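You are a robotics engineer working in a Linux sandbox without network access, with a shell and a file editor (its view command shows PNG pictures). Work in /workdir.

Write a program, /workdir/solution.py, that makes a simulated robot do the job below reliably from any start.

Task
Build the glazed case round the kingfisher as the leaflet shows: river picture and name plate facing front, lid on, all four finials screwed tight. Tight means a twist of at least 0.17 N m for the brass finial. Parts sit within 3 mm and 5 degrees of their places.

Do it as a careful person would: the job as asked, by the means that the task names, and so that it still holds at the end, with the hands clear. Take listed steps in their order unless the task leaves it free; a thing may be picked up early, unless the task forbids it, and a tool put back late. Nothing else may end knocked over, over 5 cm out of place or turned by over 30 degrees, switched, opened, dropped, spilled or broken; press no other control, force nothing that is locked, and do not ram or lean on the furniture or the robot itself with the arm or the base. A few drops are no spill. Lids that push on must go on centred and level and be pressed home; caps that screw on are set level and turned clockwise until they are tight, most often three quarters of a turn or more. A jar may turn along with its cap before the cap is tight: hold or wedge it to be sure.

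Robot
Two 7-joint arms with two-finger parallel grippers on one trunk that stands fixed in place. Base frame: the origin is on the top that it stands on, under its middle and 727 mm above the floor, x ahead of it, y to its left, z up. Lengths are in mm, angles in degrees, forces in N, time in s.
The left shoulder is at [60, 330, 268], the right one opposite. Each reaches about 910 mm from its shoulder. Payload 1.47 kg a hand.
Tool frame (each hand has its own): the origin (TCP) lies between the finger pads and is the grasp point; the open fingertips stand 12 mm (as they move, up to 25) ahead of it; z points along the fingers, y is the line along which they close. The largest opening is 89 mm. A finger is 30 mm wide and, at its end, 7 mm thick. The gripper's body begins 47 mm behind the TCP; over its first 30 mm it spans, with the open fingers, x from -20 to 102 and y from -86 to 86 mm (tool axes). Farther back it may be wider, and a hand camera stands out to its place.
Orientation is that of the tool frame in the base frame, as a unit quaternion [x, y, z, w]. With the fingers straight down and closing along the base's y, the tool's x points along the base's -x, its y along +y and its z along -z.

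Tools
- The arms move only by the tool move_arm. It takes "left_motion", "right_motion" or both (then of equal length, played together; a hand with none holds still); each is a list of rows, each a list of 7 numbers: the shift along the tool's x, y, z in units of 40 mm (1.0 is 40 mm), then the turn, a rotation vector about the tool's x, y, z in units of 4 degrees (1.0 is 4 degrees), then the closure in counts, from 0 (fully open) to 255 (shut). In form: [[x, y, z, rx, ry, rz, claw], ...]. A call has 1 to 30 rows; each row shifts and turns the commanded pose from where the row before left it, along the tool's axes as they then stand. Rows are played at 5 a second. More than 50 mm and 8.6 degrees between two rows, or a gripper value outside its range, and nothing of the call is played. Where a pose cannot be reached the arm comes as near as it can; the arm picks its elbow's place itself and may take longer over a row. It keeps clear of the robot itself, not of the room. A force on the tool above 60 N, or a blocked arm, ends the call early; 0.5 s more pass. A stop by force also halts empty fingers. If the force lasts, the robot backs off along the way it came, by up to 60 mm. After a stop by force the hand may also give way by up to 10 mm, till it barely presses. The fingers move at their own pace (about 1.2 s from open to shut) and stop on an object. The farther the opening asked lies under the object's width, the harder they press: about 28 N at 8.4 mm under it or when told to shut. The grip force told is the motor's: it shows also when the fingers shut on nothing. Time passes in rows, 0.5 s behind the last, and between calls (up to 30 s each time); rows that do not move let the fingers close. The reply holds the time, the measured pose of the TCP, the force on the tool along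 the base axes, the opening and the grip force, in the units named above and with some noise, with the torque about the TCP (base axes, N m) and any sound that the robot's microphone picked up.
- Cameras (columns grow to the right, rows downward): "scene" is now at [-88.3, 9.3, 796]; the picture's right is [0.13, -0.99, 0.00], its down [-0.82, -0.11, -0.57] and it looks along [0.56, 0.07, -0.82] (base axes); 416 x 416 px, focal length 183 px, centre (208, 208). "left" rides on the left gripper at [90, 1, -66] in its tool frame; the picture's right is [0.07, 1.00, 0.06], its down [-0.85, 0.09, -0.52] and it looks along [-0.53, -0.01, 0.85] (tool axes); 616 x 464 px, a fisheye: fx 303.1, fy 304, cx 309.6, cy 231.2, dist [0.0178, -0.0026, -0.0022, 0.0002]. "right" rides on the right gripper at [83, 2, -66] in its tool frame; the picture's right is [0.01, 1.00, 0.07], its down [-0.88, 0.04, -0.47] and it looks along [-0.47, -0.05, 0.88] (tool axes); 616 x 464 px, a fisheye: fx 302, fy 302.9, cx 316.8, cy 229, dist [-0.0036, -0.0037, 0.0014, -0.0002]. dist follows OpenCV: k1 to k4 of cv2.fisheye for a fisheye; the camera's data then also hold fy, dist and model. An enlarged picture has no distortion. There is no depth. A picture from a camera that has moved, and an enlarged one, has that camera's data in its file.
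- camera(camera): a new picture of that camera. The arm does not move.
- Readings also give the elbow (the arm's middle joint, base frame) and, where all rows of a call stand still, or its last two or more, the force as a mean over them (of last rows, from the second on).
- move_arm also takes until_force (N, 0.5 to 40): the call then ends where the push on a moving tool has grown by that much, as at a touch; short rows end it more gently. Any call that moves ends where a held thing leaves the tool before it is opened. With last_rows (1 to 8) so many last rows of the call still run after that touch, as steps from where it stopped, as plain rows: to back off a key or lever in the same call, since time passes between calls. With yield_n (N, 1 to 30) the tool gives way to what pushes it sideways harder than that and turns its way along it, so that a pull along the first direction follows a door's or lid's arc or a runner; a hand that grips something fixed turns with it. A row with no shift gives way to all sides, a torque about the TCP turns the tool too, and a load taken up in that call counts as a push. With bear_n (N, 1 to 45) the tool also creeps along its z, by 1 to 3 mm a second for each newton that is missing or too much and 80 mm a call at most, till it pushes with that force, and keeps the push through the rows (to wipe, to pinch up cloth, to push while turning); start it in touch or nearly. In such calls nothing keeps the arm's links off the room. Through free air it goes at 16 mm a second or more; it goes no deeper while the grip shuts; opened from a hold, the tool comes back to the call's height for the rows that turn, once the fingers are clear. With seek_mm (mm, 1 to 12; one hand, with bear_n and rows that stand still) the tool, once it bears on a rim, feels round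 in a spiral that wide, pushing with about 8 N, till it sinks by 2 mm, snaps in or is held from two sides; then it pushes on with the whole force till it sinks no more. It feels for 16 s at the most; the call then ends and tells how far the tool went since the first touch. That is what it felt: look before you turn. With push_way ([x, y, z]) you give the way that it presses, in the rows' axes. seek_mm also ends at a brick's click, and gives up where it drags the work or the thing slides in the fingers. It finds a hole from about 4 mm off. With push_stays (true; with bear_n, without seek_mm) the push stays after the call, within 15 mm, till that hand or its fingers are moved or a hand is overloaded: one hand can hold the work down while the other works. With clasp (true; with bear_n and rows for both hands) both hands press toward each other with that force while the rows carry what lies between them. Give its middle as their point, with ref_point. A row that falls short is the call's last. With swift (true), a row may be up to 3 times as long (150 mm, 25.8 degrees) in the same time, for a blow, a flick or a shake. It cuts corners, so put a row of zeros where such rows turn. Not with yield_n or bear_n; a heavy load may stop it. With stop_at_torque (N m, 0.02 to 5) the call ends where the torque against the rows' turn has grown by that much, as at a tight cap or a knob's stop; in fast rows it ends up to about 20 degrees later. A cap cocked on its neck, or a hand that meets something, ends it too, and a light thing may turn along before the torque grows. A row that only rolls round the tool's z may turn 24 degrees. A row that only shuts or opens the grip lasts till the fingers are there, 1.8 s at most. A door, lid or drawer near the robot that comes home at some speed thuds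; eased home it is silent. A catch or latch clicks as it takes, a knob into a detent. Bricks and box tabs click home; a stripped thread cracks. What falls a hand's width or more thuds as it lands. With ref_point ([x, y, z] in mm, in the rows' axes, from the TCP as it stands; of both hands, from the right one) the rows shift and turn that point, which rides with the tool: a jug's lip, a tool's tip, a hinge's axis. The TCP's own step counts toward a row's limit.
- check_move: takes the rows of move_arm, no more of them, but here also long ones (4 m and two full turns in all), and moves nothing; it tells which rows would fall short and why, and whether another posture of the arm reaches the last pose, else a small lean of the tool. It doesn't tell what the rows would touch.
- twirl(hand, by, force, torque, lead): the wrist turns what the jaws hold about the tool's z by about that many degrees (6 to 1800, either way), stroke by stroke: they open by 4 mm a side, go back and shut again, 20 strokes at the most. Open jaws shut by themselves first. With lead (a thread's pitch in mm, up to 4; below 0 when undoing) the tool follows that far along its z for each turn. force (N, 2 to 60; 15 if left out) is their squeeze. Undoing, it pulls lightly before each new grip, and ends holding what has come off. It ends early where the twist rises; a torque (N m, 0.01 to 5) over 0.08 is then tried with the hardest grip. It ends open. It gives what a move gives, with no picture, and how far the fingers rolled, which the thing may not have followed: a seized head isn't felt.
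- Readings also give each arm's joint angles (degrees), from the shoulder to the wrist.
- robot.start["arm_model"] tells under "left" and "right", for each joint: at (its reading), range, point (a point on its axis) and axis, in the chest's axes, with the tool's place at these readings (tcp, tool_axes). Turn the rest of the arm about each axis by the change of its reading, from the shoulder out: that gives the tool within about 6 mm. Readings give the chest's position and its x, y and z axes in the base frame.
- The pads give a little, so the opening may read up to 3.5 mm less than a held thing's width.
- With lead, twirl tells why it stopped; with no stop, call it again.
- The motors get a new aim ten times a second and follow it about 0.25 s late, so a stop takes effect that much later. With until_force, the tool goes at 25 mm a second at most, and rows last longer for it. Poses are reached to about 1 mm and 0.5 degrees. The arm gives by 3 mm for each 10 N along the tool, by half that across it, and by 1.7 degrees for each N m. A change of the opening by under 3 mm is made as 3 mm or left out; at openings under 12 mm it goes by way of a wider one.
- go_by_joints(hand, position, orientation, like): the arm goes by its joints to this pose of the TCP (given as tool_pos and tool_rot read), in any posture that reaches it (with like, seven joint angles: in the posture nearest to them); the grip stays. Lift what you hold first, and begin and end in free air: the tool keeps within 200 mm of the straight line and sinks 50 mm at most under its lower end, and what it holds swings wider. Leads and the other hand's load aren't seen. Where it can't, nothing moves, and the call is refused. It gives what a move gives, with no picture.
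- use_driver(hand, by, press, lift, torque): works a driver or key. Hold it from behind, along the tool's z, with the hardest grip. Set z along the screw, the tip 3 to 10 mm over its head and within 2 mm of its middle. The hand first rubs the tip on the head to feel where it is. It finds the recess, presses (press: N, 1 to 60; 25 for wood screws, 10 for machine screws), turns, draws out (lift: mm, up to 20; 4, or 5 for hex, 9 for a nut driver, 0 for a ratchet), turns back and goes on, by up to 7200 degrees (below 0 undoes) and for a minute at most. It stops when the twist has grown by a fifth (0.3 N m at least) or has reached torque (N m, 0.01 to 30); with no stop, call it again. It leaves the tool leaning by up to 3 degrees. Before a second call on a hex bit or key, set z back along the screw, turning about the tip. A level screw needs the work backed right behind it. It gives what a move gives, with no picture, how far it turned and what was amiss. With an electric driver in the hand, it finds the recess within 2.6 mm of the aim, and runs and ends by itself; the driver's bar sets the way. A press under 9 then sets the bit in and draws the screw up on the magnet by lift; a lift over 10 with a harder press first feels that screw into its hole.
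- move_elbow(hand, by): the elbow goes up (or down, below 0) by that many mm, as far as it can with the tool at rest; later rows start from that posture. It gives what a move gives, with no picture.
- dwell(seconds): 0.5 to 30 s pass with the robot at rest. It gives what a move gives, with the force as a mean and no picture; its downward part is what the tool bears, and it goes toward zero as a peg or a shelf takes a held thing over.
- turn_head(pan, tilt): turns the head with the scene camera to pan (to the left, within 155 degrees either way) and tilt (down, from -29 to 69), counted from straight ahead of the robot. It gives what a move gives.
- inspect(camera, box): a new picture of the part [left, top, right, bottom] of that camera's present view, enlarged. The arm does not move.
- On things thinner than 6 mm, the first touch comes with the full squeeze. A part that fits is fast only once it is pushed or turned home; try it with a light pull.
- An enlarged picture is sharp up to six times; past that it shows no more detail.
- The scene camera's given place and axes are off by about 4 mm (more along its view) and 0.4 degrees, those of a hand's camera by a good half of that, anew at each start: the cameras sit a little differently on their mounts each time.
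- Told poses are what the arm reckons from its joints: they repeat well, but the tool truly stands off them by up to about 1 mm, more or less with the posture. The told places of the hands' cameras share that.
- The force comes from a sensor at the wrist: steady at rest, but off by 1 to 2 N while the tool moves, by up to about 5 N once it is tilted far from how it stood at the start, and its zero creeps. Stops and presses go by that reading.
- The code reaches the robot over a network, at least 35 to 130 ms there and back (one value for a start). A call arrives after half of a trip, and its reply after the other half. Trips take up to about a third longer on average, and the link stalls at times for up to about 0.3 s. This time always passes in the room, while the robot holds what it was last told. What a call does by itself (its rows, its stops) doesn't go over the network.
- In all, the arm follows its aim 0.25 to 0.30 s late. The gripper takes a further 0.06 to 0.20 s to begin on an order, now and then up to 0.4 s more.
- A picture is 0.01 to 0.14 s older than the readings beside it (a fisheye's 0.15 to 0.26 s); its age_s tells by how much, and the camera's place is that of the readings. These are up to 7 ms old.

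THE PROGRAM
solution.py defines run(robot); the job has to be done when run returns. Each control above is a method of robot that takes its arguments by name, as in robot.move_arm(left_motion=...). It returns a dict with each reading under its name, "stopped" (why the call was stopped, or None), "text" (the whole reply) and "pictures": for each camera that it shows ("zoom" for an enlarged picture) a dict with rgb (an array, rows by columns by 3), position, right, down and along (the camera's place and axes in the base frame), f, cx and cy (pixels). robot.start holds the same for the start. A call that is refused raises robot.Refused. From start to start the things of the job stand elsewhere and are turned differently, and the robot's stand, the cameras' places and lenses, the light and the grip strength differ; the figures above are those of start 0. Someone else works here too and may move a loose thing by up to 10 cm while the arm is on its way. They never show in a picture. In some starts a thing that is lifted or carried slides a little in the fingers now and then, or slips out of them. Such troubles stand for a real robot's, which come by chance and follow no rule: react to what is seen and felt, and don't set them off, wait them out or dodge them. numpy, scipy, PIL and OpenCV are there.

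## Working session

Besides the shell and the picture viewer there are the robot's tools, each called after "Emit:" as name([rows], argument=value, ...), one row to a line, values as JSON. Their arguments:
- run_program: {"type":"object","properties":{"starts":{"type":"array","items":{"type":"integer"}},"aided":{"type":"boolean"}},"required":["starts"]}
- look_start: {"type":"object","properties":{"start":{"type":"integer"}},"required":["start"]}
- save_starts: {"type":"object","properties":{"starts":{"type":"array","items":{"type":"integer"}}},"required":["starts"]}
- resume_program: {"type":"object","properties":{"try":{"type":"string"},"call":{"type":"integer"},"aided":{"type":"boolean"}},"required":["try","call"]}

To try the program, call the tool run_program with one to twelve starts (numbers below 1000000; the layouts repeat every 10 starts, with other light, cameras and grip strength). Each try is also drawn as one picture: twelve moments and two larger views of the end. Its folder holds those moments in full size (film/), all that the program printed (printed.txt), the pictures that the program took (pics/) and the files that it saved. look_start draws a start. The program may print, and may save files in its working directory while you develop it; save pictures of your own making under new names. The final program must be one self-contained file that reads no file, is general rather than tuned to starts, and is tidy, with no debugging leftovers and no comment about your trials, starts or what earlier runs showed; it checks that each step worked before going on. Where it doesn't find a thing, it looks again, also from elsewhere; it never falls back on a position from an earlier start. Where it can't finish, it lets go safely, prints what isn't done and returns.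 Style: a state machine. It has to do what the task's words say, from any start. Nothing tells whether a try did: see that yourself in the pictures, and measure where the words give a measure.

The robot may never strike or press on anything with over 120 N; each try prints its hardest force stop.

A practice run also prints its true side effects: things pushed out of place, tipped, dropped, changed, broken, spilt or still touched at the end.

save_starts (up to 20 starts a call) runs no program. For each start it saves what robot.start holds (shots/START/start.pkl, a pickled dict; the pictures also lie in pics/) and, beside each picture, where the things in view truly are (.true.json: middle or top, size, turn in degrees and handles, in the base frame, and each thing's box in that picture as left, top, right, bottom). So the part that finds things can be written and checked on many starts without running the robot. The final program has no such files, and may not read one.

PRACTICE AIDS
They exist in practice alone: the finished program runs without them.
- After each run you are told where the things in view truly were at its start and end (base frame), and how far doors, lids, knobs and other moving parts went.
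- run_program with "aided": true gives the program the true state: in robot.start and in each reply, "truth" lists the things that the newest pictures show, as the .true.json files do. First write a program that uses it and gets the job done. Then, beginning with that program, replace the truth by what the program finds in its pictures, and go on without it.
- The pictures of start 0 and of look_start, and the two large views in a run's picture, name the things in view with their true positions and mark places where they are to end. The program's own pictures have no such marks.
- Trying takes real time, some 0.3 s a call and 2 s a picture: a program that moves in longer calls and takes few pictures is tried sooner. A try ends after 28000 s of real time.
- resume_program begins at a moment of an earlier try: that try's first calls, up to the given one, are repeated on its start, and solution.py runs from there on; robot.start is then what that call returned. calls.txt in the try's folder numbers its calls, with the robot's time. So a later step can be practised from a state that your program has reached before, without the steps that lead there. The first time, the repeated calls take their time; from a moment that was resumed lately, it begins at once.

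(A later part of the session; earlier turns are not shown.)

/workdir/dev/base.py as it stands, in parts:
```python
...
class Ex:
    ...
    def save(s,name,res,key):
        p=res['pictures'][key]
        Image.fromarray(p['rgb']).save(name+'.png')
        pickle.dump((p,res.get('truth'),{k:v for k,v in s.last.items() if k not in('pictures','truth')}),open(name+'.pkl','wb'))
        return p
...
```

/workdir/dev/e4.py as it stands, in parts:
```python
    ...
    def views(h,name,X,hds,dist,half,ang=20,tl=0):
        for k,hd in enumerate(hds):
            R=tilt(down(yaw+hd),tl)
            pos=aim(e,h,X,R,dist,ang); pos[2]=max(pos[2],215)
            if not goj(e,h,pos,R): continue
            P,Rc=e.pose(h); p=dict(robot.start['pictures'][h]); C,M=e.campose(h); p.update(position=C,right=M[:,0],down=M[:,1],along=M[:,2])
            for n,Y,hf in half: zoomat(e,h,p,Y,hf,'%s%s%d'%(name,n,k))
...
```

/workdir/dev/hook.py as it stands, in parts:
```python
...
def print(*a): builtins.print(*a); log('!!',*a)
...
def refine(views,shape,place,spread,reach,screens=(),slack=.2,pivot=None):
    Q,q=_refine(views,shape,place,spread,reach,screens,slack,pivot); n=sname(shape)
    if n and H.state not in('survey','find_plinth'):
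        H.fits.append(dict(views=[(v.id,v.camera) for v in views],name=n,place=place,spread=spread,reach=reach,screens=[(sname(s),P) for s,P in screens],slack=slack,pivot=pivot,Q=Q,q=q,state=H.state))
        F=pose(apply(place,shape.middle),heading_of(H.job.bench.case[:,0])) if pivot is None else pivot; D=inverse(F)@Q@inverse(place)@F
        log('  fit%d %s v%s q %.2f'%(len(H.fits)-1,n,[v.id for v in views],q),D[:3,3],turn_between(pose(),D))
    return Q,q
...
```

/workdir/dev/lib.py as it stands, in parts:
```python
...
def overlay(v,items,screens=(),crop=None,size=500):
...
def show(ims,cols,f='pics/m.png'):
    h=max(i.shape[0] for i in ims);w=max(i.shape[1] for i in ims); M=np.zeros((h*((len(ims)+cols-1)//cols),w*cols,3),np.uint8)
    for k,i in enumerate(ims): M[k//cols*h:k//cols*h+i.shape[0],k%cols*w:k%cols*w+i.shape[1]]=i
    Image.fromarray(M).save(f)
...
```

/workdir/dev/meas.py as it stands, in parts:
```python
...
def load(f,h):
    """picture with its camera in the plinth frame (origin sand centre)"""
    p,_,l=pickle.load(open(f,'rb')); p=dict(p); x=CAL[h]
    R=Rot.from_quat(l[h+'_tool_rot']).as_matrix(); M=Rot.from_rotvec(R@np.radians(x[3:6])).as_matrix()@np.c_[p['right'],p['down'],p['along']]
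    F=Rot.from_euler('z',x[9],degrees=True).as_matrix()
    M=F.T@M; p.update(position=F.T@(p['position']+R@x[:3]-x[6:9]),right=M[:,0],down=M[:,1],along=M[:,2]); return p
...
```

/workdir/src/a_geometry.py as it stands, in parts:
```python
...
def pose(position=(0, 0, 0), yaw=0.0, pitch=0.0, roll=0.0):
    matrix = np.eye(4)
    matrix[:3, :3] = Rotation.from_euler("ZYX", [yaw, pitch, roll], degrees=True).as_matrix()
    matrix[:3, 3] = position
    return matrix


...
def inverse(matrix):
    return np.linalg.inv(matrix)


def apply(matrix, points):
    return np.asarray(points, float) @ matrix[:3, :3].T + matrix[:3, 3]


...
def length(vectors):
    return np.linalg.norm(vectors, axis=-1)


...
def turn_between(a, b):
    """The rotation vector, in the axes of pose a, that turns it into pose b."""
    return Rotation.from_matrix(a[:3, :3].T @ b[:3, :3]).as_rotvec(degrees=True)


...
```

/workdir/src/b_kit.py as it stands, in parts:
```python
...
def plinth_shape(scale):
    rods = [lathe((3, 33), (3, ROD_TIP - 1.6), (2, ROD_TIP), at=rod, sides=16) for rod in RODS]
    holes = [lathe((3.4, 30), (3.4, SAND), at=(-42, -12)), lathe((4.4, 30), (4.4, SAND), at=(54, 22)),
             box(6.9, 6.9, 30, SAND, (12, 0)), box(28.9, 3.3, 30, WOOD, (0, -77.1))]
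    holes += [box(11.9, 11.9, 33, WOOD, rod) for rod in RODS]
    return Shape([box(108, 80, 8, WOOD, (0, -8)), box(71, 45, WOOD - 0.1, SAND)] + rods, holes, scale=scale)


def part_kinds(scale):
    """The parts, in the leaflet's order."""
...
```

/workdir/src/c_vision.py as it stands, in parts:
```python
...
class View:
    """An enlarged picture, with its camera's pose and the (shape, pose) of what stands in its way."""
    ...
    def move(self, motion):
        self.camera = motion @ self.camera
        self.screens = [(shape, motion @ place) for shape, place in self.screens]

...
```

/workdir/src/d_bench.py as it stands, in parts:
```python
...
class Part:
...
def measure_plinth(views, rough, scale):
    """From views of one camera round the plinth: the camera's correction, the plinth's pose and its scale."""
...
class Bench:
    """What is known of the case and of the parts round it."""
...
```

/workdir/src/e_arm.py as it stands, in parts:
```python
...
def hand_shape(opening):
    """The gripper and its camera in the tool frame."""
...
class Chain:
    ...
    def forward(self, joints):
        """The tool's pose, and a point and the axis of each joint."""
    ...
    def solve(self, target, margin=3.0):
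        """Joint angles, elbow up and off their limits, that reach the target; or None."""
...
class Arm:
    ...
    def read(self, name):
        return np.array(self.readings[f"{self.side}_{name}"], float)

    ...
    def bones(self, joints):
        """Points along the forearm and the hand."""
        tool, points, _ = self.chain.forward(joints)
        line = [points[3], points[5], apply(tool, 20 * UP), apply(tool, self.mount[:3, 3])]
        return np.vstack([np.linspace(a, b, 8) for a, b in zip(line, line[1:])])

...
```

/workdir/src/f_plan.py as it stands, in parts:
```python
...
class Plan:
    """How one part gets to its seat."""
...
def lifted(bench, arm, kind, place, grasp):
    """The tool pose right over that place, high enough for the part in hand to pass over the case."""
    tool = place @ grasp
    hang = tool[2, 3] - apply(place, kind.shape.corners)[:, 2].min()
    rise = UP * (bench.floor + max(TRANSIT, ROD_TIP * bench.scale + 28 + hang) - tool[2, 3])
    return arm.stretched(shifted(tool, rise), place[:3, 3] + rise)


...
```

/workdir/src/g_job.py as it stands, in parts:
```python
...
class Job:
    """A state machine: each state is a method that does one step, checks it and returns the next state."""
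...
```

```bash
cd /workdir && head -48 runs/012_start30/log.txt | cut -c1-200; echo; sed -n 9,16p runs/012_start31/log.txt | cut -c1-300; echo; sed -n 10,110p runs/012_start32/log.txt | cut -c1-170
```

```text
WAKE  #0 t 0 real 0
    #1 l move P [458.9 657.9 319.8] F [ 0.1 -0.1  0. ] w 88.7  
    #3 r move P [ 549.8 -329.9  320.8] F [-0.1  0.  -0.2] w 88.7  
FIND_PLINTH  #4 t 10 real 8
  scale 0.9310 [518.1  35.7   1.7] [array([-0.1,  0. ,  1.3]), array([ 0.1, -0. , -1.3])] [[0.04, -0.09], [0.05, -0.09]]
SURVEY  #50 t 75 real 82
   [('lid', 252, 122), ('bac', -234, 153), ('wid', -196, 83), ('nar', -340, 10), ('nar', -339, 83), ('pil', -233, 5), ('pil', -195, 9), ('pil', -212, -53), ('pil', -178, -43), ('nam', -335, -69), ('pe
CHOOSE  #76 t 119 real 138
  plan right name plate lean 0 room 14.0 6.8 [  0.  -71.8  27.2]
APPROACH name plate #76 t 119 real 138
    #77 r move P [-487.3 -157.3  376.3] F [0.  0.  0.6] w 17.2  
  fit0 name plate v[22] q 0.98 [ 1.2 -0.9 -0. ] [-0.   0.1  0. ]
    #81 r move P [-334.8  -70.    69.9] F [-0.1  0.4  0.3] w 17.2  
  fit1 name plate v[23] q 0.97 [-0.7 -1.4 -0. ] [-0.1  0.1 -0.1]
    #84 r move P [-335.8  -70.2   69.8] F [ 0.1 -0.1  0.5] w 17.2  
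PICK name plate #84 t 139 real 157
    #85 r move P [-336.5  -70.4   40.8] F [-0.3 -0.2  0.2] w 17.2 6 
    #86 r move P [-336.4  -70.3   41.1] F [-0.3 -0.1  0.2] w 17.2  
    #87 r move P [-336.   -68.7   41. ] F [-0.3  0.   0.2] w 17.2  
    #88 r move P [-336.6  -70.3   41.1] F [ 0.  -0.1  0.1] w 17.2  
    #89 r move P [-335.6  -69.6   41. ] F [ 0.1 -0.3  0.2] w 17.2  
    #90 r move P [-335.7  -69.3   40.8] F [0.  0.2 0.3] w 4.8  
    #91 r move P [-336.2  -69.1   65.7] F [ 0.1 -0.1  0.2] w 4.8  
CARRY name plate #91 t 147 real 168
    #92 r move P [-335.4  -68.6  289.7] F [-0.3  0.1  0. ] w 4.8  
ALIGN name plate #94 t 158 real 184
  fit2 plinth v[24, 25, 26] q 0.49 [ 0.5 -0.4 -2.3] [-0.  -0.   0.3]
  fit3 plinth v[24] q 0.86 [-2.3  0.3 -4.9] [-0.1 -0.  -0.3]
  fit4 plinth v[25, 26] q 0.60 [ 0.2  2.  -1. ] [-0.1  0.1 -0.4]
  fit5 name plate v[24, 25, 26] q 0.82 [-0.1  0.2 -4.1] [ 0.1 -0.6  0.2]
    #100 r move P [  0.3 -71.6  86.7] F [0.3 0.  0.6] w 4.8  
  fit6 plinth v[27, 28, 29] q 0.67 [-1.   5.1  1.9] [ 0.  -0.  -0.4]
  fit7 plinth v[27] q 0.13 [-0.2  0.4 -0.4] [-0.   0.  -0.1]
  fit8 plinth v[28, 29] q 0.92 [-0.1  0.   2.1] [ 0.1 -0.1  0. ]
  fit9 name plate v[27, 28, 29] q 0.47 [-0.3 -0.3 -2.5] [0. 1. 0.]
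    #105 r move P [ -0.7 -71.8  72. ] F [-0.2 -0.2  0.7] w 4.8  
INSERT name plate #105 t 166 real 202
    #106 r move P [ -0.4 -71.8  71.9] F [-0.5 -0.4  2.3] w 4.8  
    #107 r move P [  0.7 -71.8  71.7] F [-0.2 -0.7  3. ] w 4.8  
    #108 r move P [  0.7 -71.8  71.7] F [-0.5 -0.4  2.9] w 4.8  
    #109 r move P [ -0.3 -71.3  71.6] F [0.1 0.6 2.6] w 4.8  
    #110 r move P [ -0.3 -71.4  71.6] F [-0.3  0.   3. ] w 4.8  
    #111 r move P [  0.4 -72.1  71.7] F [-0.2  0.2  1.4] w 4.8 4 stopped in row 3 (right hand): touch
    #112 r move P [  1.  -71.6  71.7] F [-0.5  0.1  0.2] w 4.8  
    #113 r move P [  1.5 -71.9  71.7] F [-0.1 -0.6  0.7] w 4.8 4 stopped in row 3 (right hand): touch
    #114 r move P [ -1.2 -71.8  71.8] F [ 0.1  0.  -0.1] w 4.8  
    #115 r move P [ -1.1 -71.9  71.8] F [ 0.3 -0.2  0.1] w 4.8  
    #116 r move P [ -0.5 -71.4  71.5] F [ 0.1 -0.4  1. ] w 4.8 4 stopped in row 3 (right hand): touch

  plan left name plate lean 0 room 13.3 7.1 [ -0.  -73.7  27.9]
APPROACH name plate #76 t 114 real 138
    #77 l move P [228.2 401.8 374.8] F [0.1 0.1 0. ] w 16.7  
  fit0 name plate v[22] q 0.83 [-0.1 -0.1  0. ] [ 0.1  0.2 -1. ]
    #81 l move P [-344.2  -71.5  233.8] F [0.  0.1 0.3] w 16.7  
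!! approach: the arm fell short
RECOVER name plate #81 t 132 real 154
    #82 l move P [-345.   -70.9  253.7] F [ 0.  -0.2  0.3] w 16.7  

APPROACH name plate #76 t 117 real 142
    #77 r move P [-452.8 -160.7  376.2] F [-0.1 -0.1 -0.4] w 16.8  
  fit0 name plate v[22] q 0.93 [ 0.3 -0.8 -0. ] [-0.1 -0.1  0.1]
    #81 r move P [-335.2  -70.    70.3] F [ 0.   0.  -0.2] w 16.8  
  fit1 name plate v[23] q 0.93 [-0.3 -0.1 -0. ] [-0.1  0.  -0. ]
    #84 r move P [-335.6  -69.8   70.9] F [0.1 0.1 0. ] w 16.8  
PICK name plate #84 t 138 real 162
    #85 r move P [-335.8  -69.6   41.6] F [-0.1 -0.2  0. ] w 16.8 6 
    #86 r move P [-335.8  -69.7   41.7] F [ 0.1 -0.2  0.1] w 4.8  
    #87 r move P [-336.3  -70.2   66.8] F [ 0.2  0.  -0.1] w 4.8  
CARRY name plate #87 t 142 real 170
    #88 r move P [-336.6  -69.9  290.1] F [ 0.3 -0.3 -0.2] w 4.8  
ALIGN name plate #90 t 151 real 184
  fit2 plinth v[24, 25, 26] q 0.71 [-0.3 -0.1  0.4] [-0. -0.  0.]
  fit3 plinth v[24] q 0.82 [-0.7  0.4 -0.9] [-0.  -0.1 -0. ]
  fit4 plinth v[25, 26] q 0.89 [0.5 0.6 0.9] [-0. -0. -0.]
  fit5 name plate v[24, 25, 26] q 0.70 [ 0.7  0.  -0.2] [-0.1  0.3  0.2]
    #96 r move P [ -0.7 -72.2  91.8] F [ 0.3  0.  -0.1] w 4.8  
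  fit6 plinth v[27, 28, 29] q 0.66 [ 0.2 -0.2  0.3] [-0.   0.  -0.1]
  fit7 plinth v[27] q 0.88 [-0.8  0.9 -1.7] [-0.1 -0.1  0.1]
  fit8 plinth v[28, 29] q 0.87 [0.3 0.7 1. ] [-0.  -0.   0.1]
  fit9 name plate v[27, 28, 29] q 0.72 [-0.4 -0.1 -0.2] [ 0.4 -0.1 -0.1]
    #101 r move P [ -0.4 -72.   78.3] F [ 0.   0.2 -0.2] w 4.8  
INSERT name plate #101 t 159 real 201
    #102 r move P [ -0.9 -70.9  77.2] F [ 0.1  0.1 -0.3] w 4.8  
    #103 r move P [ -0.8 -71.1  76.4] F [-0.2 -0.1 -0.5] w 4.8  
    #104 r move P [ -0.1 -71.5  64.2] F [-0.3 -0.2  1.1] w 4.8 4 stopped in row 7 (right hand): touch
  height -0.5
RELEASE name plate #104 t 163 real 210
    #105 r move P [ -0.1 -71.5  64.1] F [ 0.1 -0.2  0.1] w 16.8  
    #106 r move P [ -0.2 -71.2  84.3] F [-0.1 -0.2 -0.1] w 16.8  
    #107 r move P [ -0.8 -70.9 289.6] F [ 0.   0.2 -0.3] w 16.8  
VERIFY name plate #107 t 167 real 215
  fit10 plinth v[30, 31, 32] q 0.73 [0.1 0.2 0.5] [-0.  -0.   0.1]
  fit11 plinth v[30] q 0.85 [-0.8  0.5 -1.4] [-0.1 -0.1  0.1]
  fit12 plinth v[31, 32] q 0.90 [0.2 0.5 1. ] [-0. -0.  0.]
  fit13 name plate v[30, 31, 32] q 0.83 [ 0.5 -0.4 -0.4] [-0.5  0.1  0.2]
CHOOSE  #111 t 168 real 219
  plan left pebble lean 12 room 15.5 17.0 [-39.  -11.1  35.3]
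APPROACH pebble #111 t 168 real 224
    #113 l move P [ 86.  136.9 342.7] F [ 0.6 -0.5 -0.3] w 45.2  
  fit14 pebble v[33] q 0.85 [-0.6  0.9 -0. ] [-0.  0.  0.]
    #117 l move P [327.3 -65.6  72.8] F [-0.3  0.1 -0.4] w 45.2  
  fit15 pebble v[34] q 0.92 [-0.4 -0.1 -0. ] [-0. -0. -0.]
    #120 l move P [327.1 -65.6  72.8] F [-0.4  0.  -0.2] w 45.2  
PICK pebble #120 t 185 real 240
    #121 l move P [326.8 -64.9  40.9] F [-0.3  0.3 -0.2] w 45.2 6 
    #122 l move P [327.1 -65.7  41.3] F [-0.3  0.4 -0.2] w 45.2  
    #123 l move P [326.5 -64.4  40.2] F [-0.3  0.3 -0.3] w 45.2  
    #124 l move P [327.  -65.4  41.5] F [-0.2  0.3 -0.3] w 45.2  
    #125 l move P [327.4 -65.6  41.7] F [-0.2  0.2  0.2] w 33.6  
    #126 l move P [327.6 -66.1  66.1] F [-0.1 -0.1 -0.6] w 33.6  
CARRY pebble #126 t 192 real 251
    #127 l move P [325.9 -63.7 289.6] F [-0.3  0.  -1.2] w 33.6  
ALIGN pebble #129 t 202 real 264
  fit16 plinth v[35, 36, 37] q 0.72 [-0.5  0.4  0.4] [-0.1 -0.   0.1]
  fit17 plinth v[35] q 0.76 [-0.3 -0.   0.8] [-0.1 -0.1 -0. ]
  fit18 plinth v[36, 37] q 0.76 [ 0.5 -0.   0.2] [-0.  0.  0.]
  fit19 pebble v[35, 36, 37] q 0.75 [-1.3 -0.4  0.4] [-0.6  0.5  0. ]
    #135 l move P [-41.3 -10.3  91.5] F [ 0.3 -0.2 -0.9] w 33.6  
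  fit20 plinth v[38, 39, 40] q 0.71 [0.1 0.1 0.4] [-0.1  0.  -0.1]
  fit21 plinth v[38] q 0.85 [-0.4 -0.1 -0.1] [-0.  -0.2  0. ]
  fit22 plinth v[39, 40] q 0.80 [ 0.5 -0.1  0.1] [-0. -0.  0.]
  fit23 pebble v[38, 39, 40] q 0.82 [-0.6  0.1  0.2] [ 0.3 -0.1  0. ]
    #140 l move P [-41.6 -10.7  77.6] F [ 0.2 -0.1 -0.7] w 33.6  
INSERT pebble #140 t 209 real 281
    #141 l move P [-41.6 -10.4  76.4] F [ 0.1 -0.1 -0.8] w 33.6  
    #142 l move P [-41.5 -11.   64.2] F [ 0.6  0.1 -0.2] w 33.6 4 stopped in row 7 (left hand): touch
  height -0.3
RELEASE pebble #142 t 212 real 287
    #143 l move P [-41.5 -11.   64.1] F [ 0.5 -0.2 -0.6] w 45.2  
    #144 l move P [-41.9 -10.5  83.7] F [ 0.1 -0.2 -0.7] w 45.2  
    #145 l move P [-41.3 -10.5 288.9] F [ 0.5 -0.3 -0.6] w 45.2  
VERIFY pebble #145 t 217 real 292
  fit24 plinth v[41, 42, 43] q 0.74 [0.3 0.  0.3] [-0.1 -0.   0. ]
  fit25 plinth v[41] q 0.77 [-0.5 -0.1  0.7] [-0.1 -0.1 -0. ]
  fit26 plinth v[42, 43] q 0.80 [0.1 0.1 0.3] [ 0. -0.  0.]
  fit27 pebble v[41, 42, 43] q 0.78 [-0.3 -0.  -0.7] [-0.2 -0.4  0. ]
CHOOSE  #149 t 218 real 296
  plan left reed tuft lean 24 room 19.5 11.7 [50.2 20.4 35.3]
APPROACH reed tuft #149 t 218 real 303
    #151 l move P [-41.7 -10.6 289.2] F [ 0.4 -0.2 -0.6] w 26.0  
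  fit28 reed tuft v[44] q 0.90 [-0.1 -0.   0. ] [ 0.  0. -0.]
    #155 l move P [264.6 -62.7 138.2] F [ 0.5 -0.3 -1. ] w 26.0  
  fit29 reed tuft v[45] q 0.92 [-0.3  0.3  0. ] [ 0.1  0.  -0. ]
    #158 l move P [264.6 -62.7 138.4] F [ 0.4 -0.3 -0.6] w 26.0  
PICK reed tuft #158 t 240 real 324
    #159 l move P [264.5 -62.7  60.9] F [ 0.6 -0.2 -0.8] w 26.0 6 
    #160 l move P [264.6 -62.7  60.9] F [ 0.7 -0.1 -0.8] w 14.0  
    #161 l move P [264.8 -62.6  86.4] F [ 0.4 -0.3 -0.8] w 14.0  
CARRY reed tuft #161 t 246 real 334
    #162 l move P [263.9 -60.3 289.7] F [ 0.5 -0.6 -0.3] w 14.0  
!! carry: go_by_joints was refused: it found no way there; nothing moved
RECOVER reed tuft #163 t 248 real 337
    #164 l move P [263.9 -60.6 309.4] F [ 0.9  0.  -0.5] w 14.0  
CARRY reed tuft #164 t 250 real 339
!! carry: go_by_joints was refused: it found no way there; nothing moved
RECOVER reed tuft #165 t 250 real 339
    #166 l move P [264.  -59.9 330. ] F [ 0.4 -0.4 -0.7] w 14.0  
CARRY reed tuft #166 t 252 real 342
!! carry: go_by_joints was refused: it found no way there; nothing moved
```

```bash
cd /workdir && cat > dev/rec.py <<'EOF'
exec(open('dev/lib.py').read())
class Rec:
    def __init__(self,name):
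        self.__dict__.update(pickle.load(open(glob.glob(f'runs/{name}*/rec.pkl')[0],'rb')))
        self.K={k.name:k for k in part_kinds(self.scale or .95)}; self.plinth=plinth_shape(self.scale or .95)
    def shape(self,n): return hand_shape(n) if not isinstance(n,str) else self.plinth if n=='plinth' else self.K[n[6:]].stand if n.startswith('stand') else self.K[n].shape
    def scr(self,S): return [(self.shape(n),P) for n,P in S]
    def view(self,i,camera=None):
        r=self.views[i]; v=View(dict(r,rgb=cv2.imdecode(r['jpg'],1)[...,::-1]),r['camera'],self.scr(r['screens']),r['grey'],r['source']); v.id=i
        if camera is not None: v.move(camera@inverse(v.camera))
        return v
    def args(self,i):
        f=self.fits[i]; return dict(views=[self.view(*a) for a in f['views']],shape=self.shape(f['name']),place=f['place'],spread=f['spread'],reach=f['reach'],screens=self.scr(f['screens']),slack=f['slack'],pivot=f['pivot'])
    def ov(self,i,crop=True,size=450,Q=None):
        a=self.args(i); return [overlay(v,[(a['shape'],self.fits[i]['Q'] if Q is None else Q)],a['screens'],crop,size) for v in a['views']]
    def job(self,k):
        S=self.snaps[k]; J=Job(type('R',(),dict(start=self.start))); B=J.bench=Bench(S['case'],S['scale']); B.kinds=list(self.K.values()); B.plinth=self.plinth; B.trays=S['trays']
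        B.parts=[Part(self.K[n],P,s) for n,P,s in S['parts']]; B.stands=self.scr(S['stands'])
        for a,x in zip(J.arms,S['arms']): a.bias,a.correction,a.grey,a.aim,a.opening=x
        if S['plan']: side,i,g,seat,home=S['plan']; J.plan=Plan(J.arms[side=='right'],B.parts[i],g,seat,home)
        return J
EOF
cat > dev/t.py <<'EOF'
exec(open('dev/rec.py').read())
for n in('012_start30','012_start32','012_start31','012_start39'):
    R=Rec(n); S=R.snaps[0]; print(n,R.scale,S['case'][:3,3])
    for h,A in zip(('left','right'),S['arms']):
        V=[R.view(i) for i,r in enumerate(R.views) if r['state']=='find_plinth' and r['source']==h]
        C,P,s=measure_plinth(V,S['case'],.95); print(h,A[1][:3,3],C[:3,3],turn_between(pose(),C),P[:3,3],s)
        if n[-2:]=='30':
          sh=plinth_shape(s)
          for v in V:
            v.camera=v.camera@C; Q,q=refine([v],sh,P,(7,7,12,.5,.5,2),10); print('    ',v.eye,v.camera[:3,:3].T@(apply(Q,sh.middle)-apply(P,sh.middle)),turn_between(P,Q),round(q,2),v.focal)
R=Rec('012_start30'); show(R.ov(3,False)+R.ov(4,False)+R.ov(5)+R.ov(6,False),3)
R=Rec('012_start32'); J=R.job(-1); p=J.plan; print(p.arm.chain.solve(lifted(J.bench,p.arm,p.part.kind,p.home,p.grasp)),p.arm.chain.solve(lifted(J.bench,p.arm,p.part.kind,J.bench.case@p.seat,p.grasp)))
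EOF
python dev/t.py; sed -n 25,45p runs/012_start39/log.txt | cut -c1-150
```

```text
012_start30 0.9310181116248261 [518.15  35.66   1.74]
left [-2.29 -0.65 -0.4 ] [-2.25 -0.65 -0.4 ] [-0.18 -0.04  0.23] [518.21  35.65   0.42] 0.9423409082243415
     [363.45  43.04 441.01] [-0.15  0.09  0.07] [-0.07 -0.02  0.04] 0.84 862.8
     [245.87  48.64 366.59] [0.06 0.09 0.11] [0.08 0.01 0.04] 0.85 821.2
     [ 369.99 -187.66  366.59] [ 0.21  0.18 -0.36] [-0.03  0.01  0.03] 0.82 854.8
     [641.89 -41.13 440.01] [-0.08 -0.02 -0.03] [ 0.01 -0.01 -0.02] 0.83 943.7
     [656.2  265.55 366.19] [0.18 0.12 0.03] [-0.03 -0.01 -0.05] 0.83 851.6
     [518.24 189.06 440.32] [-0.04 -0.13  0.04] [-0.02  0.02 -0.01] 0.83 791.9
     [388.58 276.11 366.69] [-0.08 -0.29  0.02] [ 0.07 -0.   -0.04] 0.84 839.7
right [-1.47 -0.88 -0.77] [-1.47 -0.87 -0.79] [-0.03  0.07 -0.24] [518.09  35.69   3.06] 0.9197519578303102
     [ 464.84 -105.36  441.25] [0.27 0.23 0.11] [-0.   -0.03 -0.02] 0.85 761.3
     [ 421.43 -214.95  367.97] [ 0.12  0.14 -0.43] [-0.04  0.05 -0.01] 0.87 729.1
     [ 687.26 -173.68  367.16] [-0.18  0.16 -0.3 ] [ 0.02  0.01 -0.  ] 0.83 802.5
     [516.11  35.48 470.74] [-0.09 -0.11 -0.21] [-0.    0.02  0.01] 0.9 812.9
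     [349.34 244.38 367.37] [ 0.08 -0.18  0.22] [ 0.06 -0.04 -0.03] 0.86 865.5
     [377.04  88.77 441.45] [-0.14 -0.01  0.4 ] [-0.12  0.    0.02] 0.85 872.1
     [252.58  -6.27 367.27] [-0.   -0.17  0.18] [ 0.06 -0.01  0.03] 0.84 716.6
012_start32 0.9290877815669318 [529.15   0.15   1.9 ]
left [ 2.1   1.84 -1.26] [ 2.1   1.84 -1.29] [ 0.   -0.06 -0.18] [529.02   0.13   1.39] 0.9311646589659747
right [2.16 2.49 1.49] [2.16 2.49 1.51] [-0.14 -0.04  0.09] [529.29   0.17   2.41] 0.9269962781325712
012_start31 0.9552780423032572 [446.87   1.43   3.14]
left [ 1.13 -0.26 -2.82] [ 1.14 -0.26 -2.84] [0.04 0.11 0.05] [446.69   1.23   3.64] 0.9543895034096707
right [-1.56 -0.11  4.55] [-1.56 -0.1   4.53] [-0.2   0.21  0.02] [447.05   1.63   2.65] 0.9562593294712253
012_start39 0.930362211263192 [530.77 125.4    0.82]
left [ 0.34 -0.78  0.27] [ 0.33 -0.78  0.26] [-0.08  0.11 -0.17] [531.04 125.8    0.93] 0.9318420216323621
right [ 2.6  -2.13 -1.04] [ 2.6  -2.13 -1.05] [-0.13  0.18 -0.03] [530.5  125.     0.69] 0.9289260241070404
[ 4.96 37.75  0.   58.96 25.34 75.32 92.46] [ 40.08  19.19   0.    83.66 -23.42  83.72 -72.35]
    #94 r move P [ 12.5 -72.5  92.2] F [0.3 0.6 0.3] w 4.8  
  fit6 plinth v[27, 28, 29] q 0.85 [ 0.1  0.2 -0.3] [-0.1  0.1  0. ]
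  fit7 plinth v[27] q 0.88 [ 0.4 -0.1 -0.2] [-0.   0.1 -0. ]
  fit8 plinth v[28, 29] q 0.91 [0.2 0.7 0.3] [-0.   0.1  0.1]
  fit9 name plate v[27, 28, 29] q 0.84 [-0.6 -1.3  1.3] [-0.7  0.3  0. ]
    #99 r move P [ 11.1 -70.5  77.2] F [0.2 0.4 0.1] w 4.8  
INSERT name plate #99 t 154 real 188
    #100 r move P [ 11.7 -70.8  77.1] F [ 0.1  0.3 -0.1] w 4.8  
    #101 r move P [ 11.5 -70.7  76.8] F [0.  0.4 0.2] w 4.8  
    #102 r move P [ 11.5 -70.7  76.8] F [ 0.1  0.3 -0.1] w 4.8  
!! insert: the arm fell short
RECOVER name plate #102 t 157 real 192
    #103 r move P [ 10.2 -70.2  96.4] F [0.4 0.5 0.1] w 4.8  
CARRY name plate #103 t 159 real 195
    #104 r move P [  5.9 -68.2 290. ] F [ 0.5  0.3 -0.5] w 4.8  
ALIGN name plate #106 t 163 real 201
  fit10 plinth v[30, 31, 32] q 0.82 [ 0.1 -0.1 -0.4] [-0.   0.1 -0.1]
  fit11 plinth v[30] q 0.86 [ 0.4 -0.1 -0.5] [-0.  0.  0.]
  fit12 plinth v[31, 32] q 0.92 [0.  0.8 0.2] [0.  0.1 0.1]
  fit13 name plate v[30, 31, 32] q 0.84 [-0.1  0.  -0.1] [ 0.  -0.2 -0.2]
    #112 r move P [ 10.9 -71.7  90.2] F [ 0.3  0.5 -0.2] w 4.8  
```

View /workdir/pics/m.png

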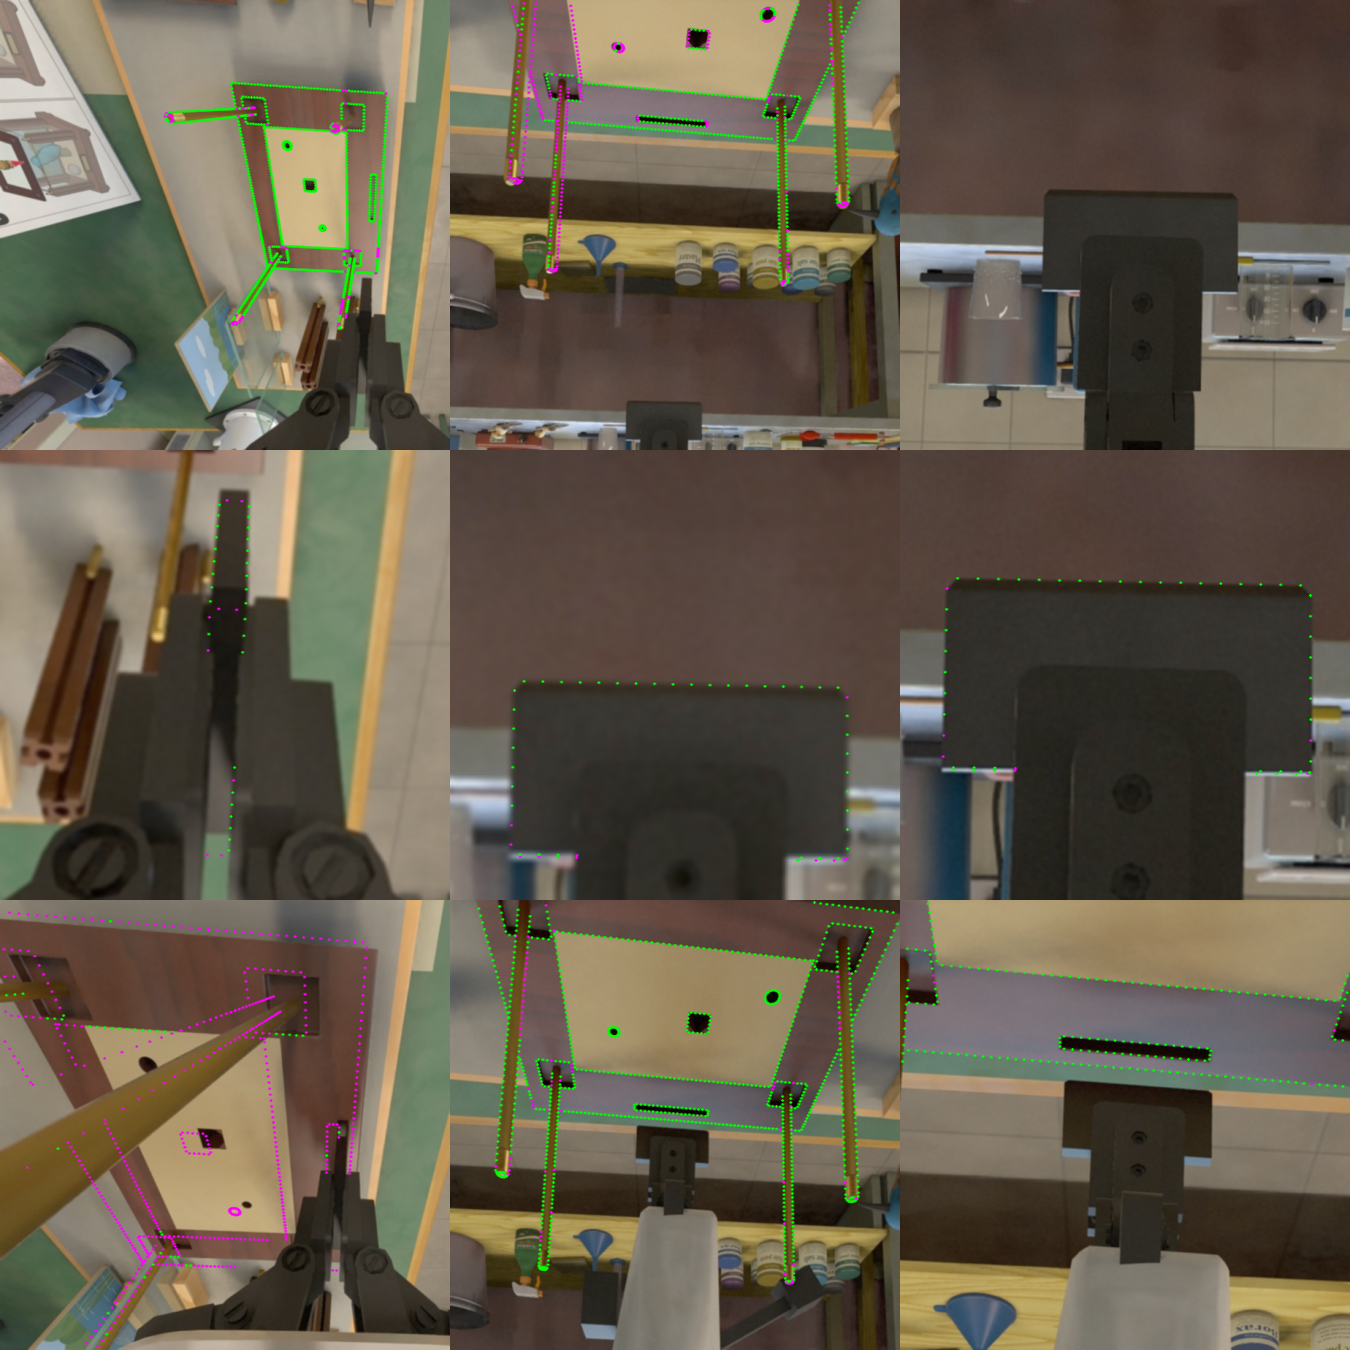

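```bash
cd /workdir && cat > dev/t.py <<'EOF'
exec(open('dev/rec.py').read())
for n in('012_start30','012_start32','012_start31'):
    R=Rec(n); S=R.snaps[0]; print(n,R.scale,[(R.start['pictures'][h]['f'],R.start['pictures'][h]['fy'],R.start['pictures'][h]['dist']) for h in('left','right')])
    for h,A in zip(('left','right'),S['arms']):
        V=[R.view(i) for i,r in enumerate(R.views) if r['state']=='find_plinth' and r['source']==h]; sh=plinth_shape(R.scale); ks=np.arange(-.03,.031,.005); Qs=[]
        for v in V:
            v.camera=v.camera@A[1]; f=v.focal; q=[]
            for k in ks: v.focal=f*(1+k); q.append(refine([v],sh,S['case'],(15,15,25,1,1,2),10,slack=.1)[1])
            Qs.append(q)
        print(h,np.mean(Qs,0),ks[np.argmax(Qs,1)]*100)
c=pickle.load(open('dev/cal10.pkl','rb')); print({k:(round(v['sleft'],3),round(v['sright'],3)) for k,v in c.items()})
EOF
python dev/t.py
```

```text
012_start30 0.9310181116248261 [(286.4, 287.3, array([ 0.09, -0.  , -0.  , -0.  ])), (311.7, 312.6, array([ 0.  , -0.01, -0.  ,  0.  ]))]
left [0.74 0.77 0.79 0.8  0.81 0.81 0.81 0.8  0.79 0.77 0.76 0.75 0.74] [-1.5  0.   0.5 -0.5  0.  -1.  -0.5]
right [0.76 0.78 0.8  0.82 0.83 0.83 0.83 0.83 0.82 0.81 0.8  0.78 0.77] [-0.5  0.  -0.5 -0.5  0.  -0.5 -0.5]
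012_start32 0.9290877815669318 [(308.5, 309.4, array([ 0.03, -0.01, -0.  ,  0.  ])), (299.6, 300.5, array([ 0.01,  0.01, -0.  ,  0.  ]))]
left [0.72 0.74 0.76 0.77 0.79 0.8  0.8  0.79 0.78 0.77 0.76 0.74 0.72] [ 0.   0.  -0.5  1.   0.  -0.5 -0.5]
right [0.68 0.7  0.72 0.74 0.75 0.76 0.76 0.76 0.74 0.73 0.72 0.7  0.69] [ 0.   0.   0.  -0.5  0.   0.  -0.5]
012_start31 0.9552780423032572 [(292.4, 293.2, array([ 0.04, -0.01,  0.  , -0.  ])), (287.4, 288.2, array([ 0.01,  0.  , -0.  ,  0.  ]))]
left [0.76 0.78 0.8  0.82 0.83 0.84 0.84 0.83 0.82 0.81 0.8  0.79 0.77] [-0.5 -0.5 -0.5 -0.5 -0.5  0.   0. ]
right [0.76 0.78 0.8  0.81 0.82 0.83 0.83 0.81 0.8  0.78 0.77 0.75 0.74] [ 0.  -0.5  0.  -0.5 -0.5 -0.5 -1. ]
{20: (np.float64(0.92), np.float64(0.92)), 21: (np.float64(0.956), np.float64(0.937)), 22: (np.float64(0.91), np.float64(0.922)), 23: (np.float64(0.942), np.float64(0.944)), 25: (np.float64(0.921), np.float64(0.923)), 26: (np.float64(0.908), np.float64(0.907)), 27: (np.float64(0.92), np.float64(0.918)), 28: (np.float64(0.922), np.float64(0.913)), 29: (np.float64(0.92), np.float64(0.933))}
```

```bash
cd /workdir && sed -n 45,53p runs/012_start39/log.txt | cut -c1-150; cat > dev/t.py <<'EOF'
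exec(open('dev/rec.py').read())
R=Rec('012_start39'); J=R.job(1); p=J.plan; print([s['state'] for s in R.snaps]); print(p.arm.chain.solve(p.arm.aim),p.arm.other.chain.solve(p.arm.other.aim),apply(inverse(J.bench.case),p.arm.aim[:3,3]),p.arm.other.aim[:3,3])
print(length(p.arm.bones(p.arm.chain.solve(p.arm.aim))[:,None]-p.arm.other.bones(p.arm.other.chain.solve(p.arm.other.aim))).min())
R=Rec('012_start31'); J=R.job(1); p=J.plan; a=p.arm; j=a.chain.solve(a.aim); print(j,a.chain.forward(j)[1],a.aim[:3,3],apply(a.aim,a.mount[:3,3]),a.other.chain.forward(a.other.chain.solve(a.other.aim))[1])
EOF
python dev/t.py; ls runs/012_start39/film; python -c "
from PIL import Image
import glob
a=[Image.open(sorted(glob.glob('runs/012_start%d/film/*'%s))[k]) for s,k in((39,7),(31,3))]; print(a[0].size)
m=Image.new('RGB',(a[0].width*2,a[0].height)); m.paste(a[0],(0,0)); m.paste(a[1],(a[0].width,0)); m.save('pics/m.png')"
```

```text
    #112 r move P [ 10.9 -71.7  90.2] F [ 0.3  0.5 -0.2] w 4.8  
  fit14 plinth v[33, 34, 35] q 0.85 [ 0.2  0.3 -0.4] [-0.1  0.1  0.1]
  fit15 plinth v[33] q 0.92 [ 0.5 -0.3 -0.2] [-0.   0.1 -0. ]
  fit16 plinth v[34, 35] q 0.92 [0.1 0.7 0.2] [-0.   0.1  0.1]
  fit17 name plate v[33, 34, 35] q 0.85 [-0.1 -0.1 -0.4] [-0.5  0.1 -0. ]
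    #117 r move P [ 11.1 -72.   90.9] F [ 0.3  0.5 -0.2] w 4.8  
!! align: the arm fell short
RECOVER name plate #117 t 171 real 219
    #118 r move P [  9.8 -70.4 109.8] F [ 0.3  0.5 -0.2] w 4.8  
['choose', 'insert', 'recover', 'recover', 'recover', 'recover', 'recover']
None [  23.12  -62.94    0.    169.51   -7.52   19.63 -171.08] [ 13.02 -72.3   78.09] [389.19 190.97 340.34]
00_0s.png
01_19s.png
02_45s.png
03_56s.png
04_76s.png
05_96s.png
06_122s.png
07_146s.png
08_173s.png
09_193s.png
10_227s.png
11_257s.png
(640, 400)Traceback (most recent call last):
  File "/workdir/dev/t.py", line 3, in <module>
    print(length(p.arm.bones(p.arm.chain.solve(p.arm.aim))[:,None]-p.arm.other.bones(p.arm.other.chain.solve(p.arm.other.aim))).min())
                 ~~~~~~~~~~~^^^^^^^^^^^^^^^^^^^^^^^^^^^^^^
  File "/workdir/src/e_arm.py", line 211, in bones
    tool, points, _ = self.chain.forward(joints)
                      ~~~~~~~~~~~~~~~~~~^^^^^^^^
  File "/workdir/src/e_arm.py", line 62, in forward
    for point, axis, angle in zip(self.points, self.axes, np.radians(joints - self.zero)):
                                                                     ~~~~~~~^~~~~~~~~~~
TypeError: unsupported operand type(s) for -: 'NoneType' and 'float'
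```

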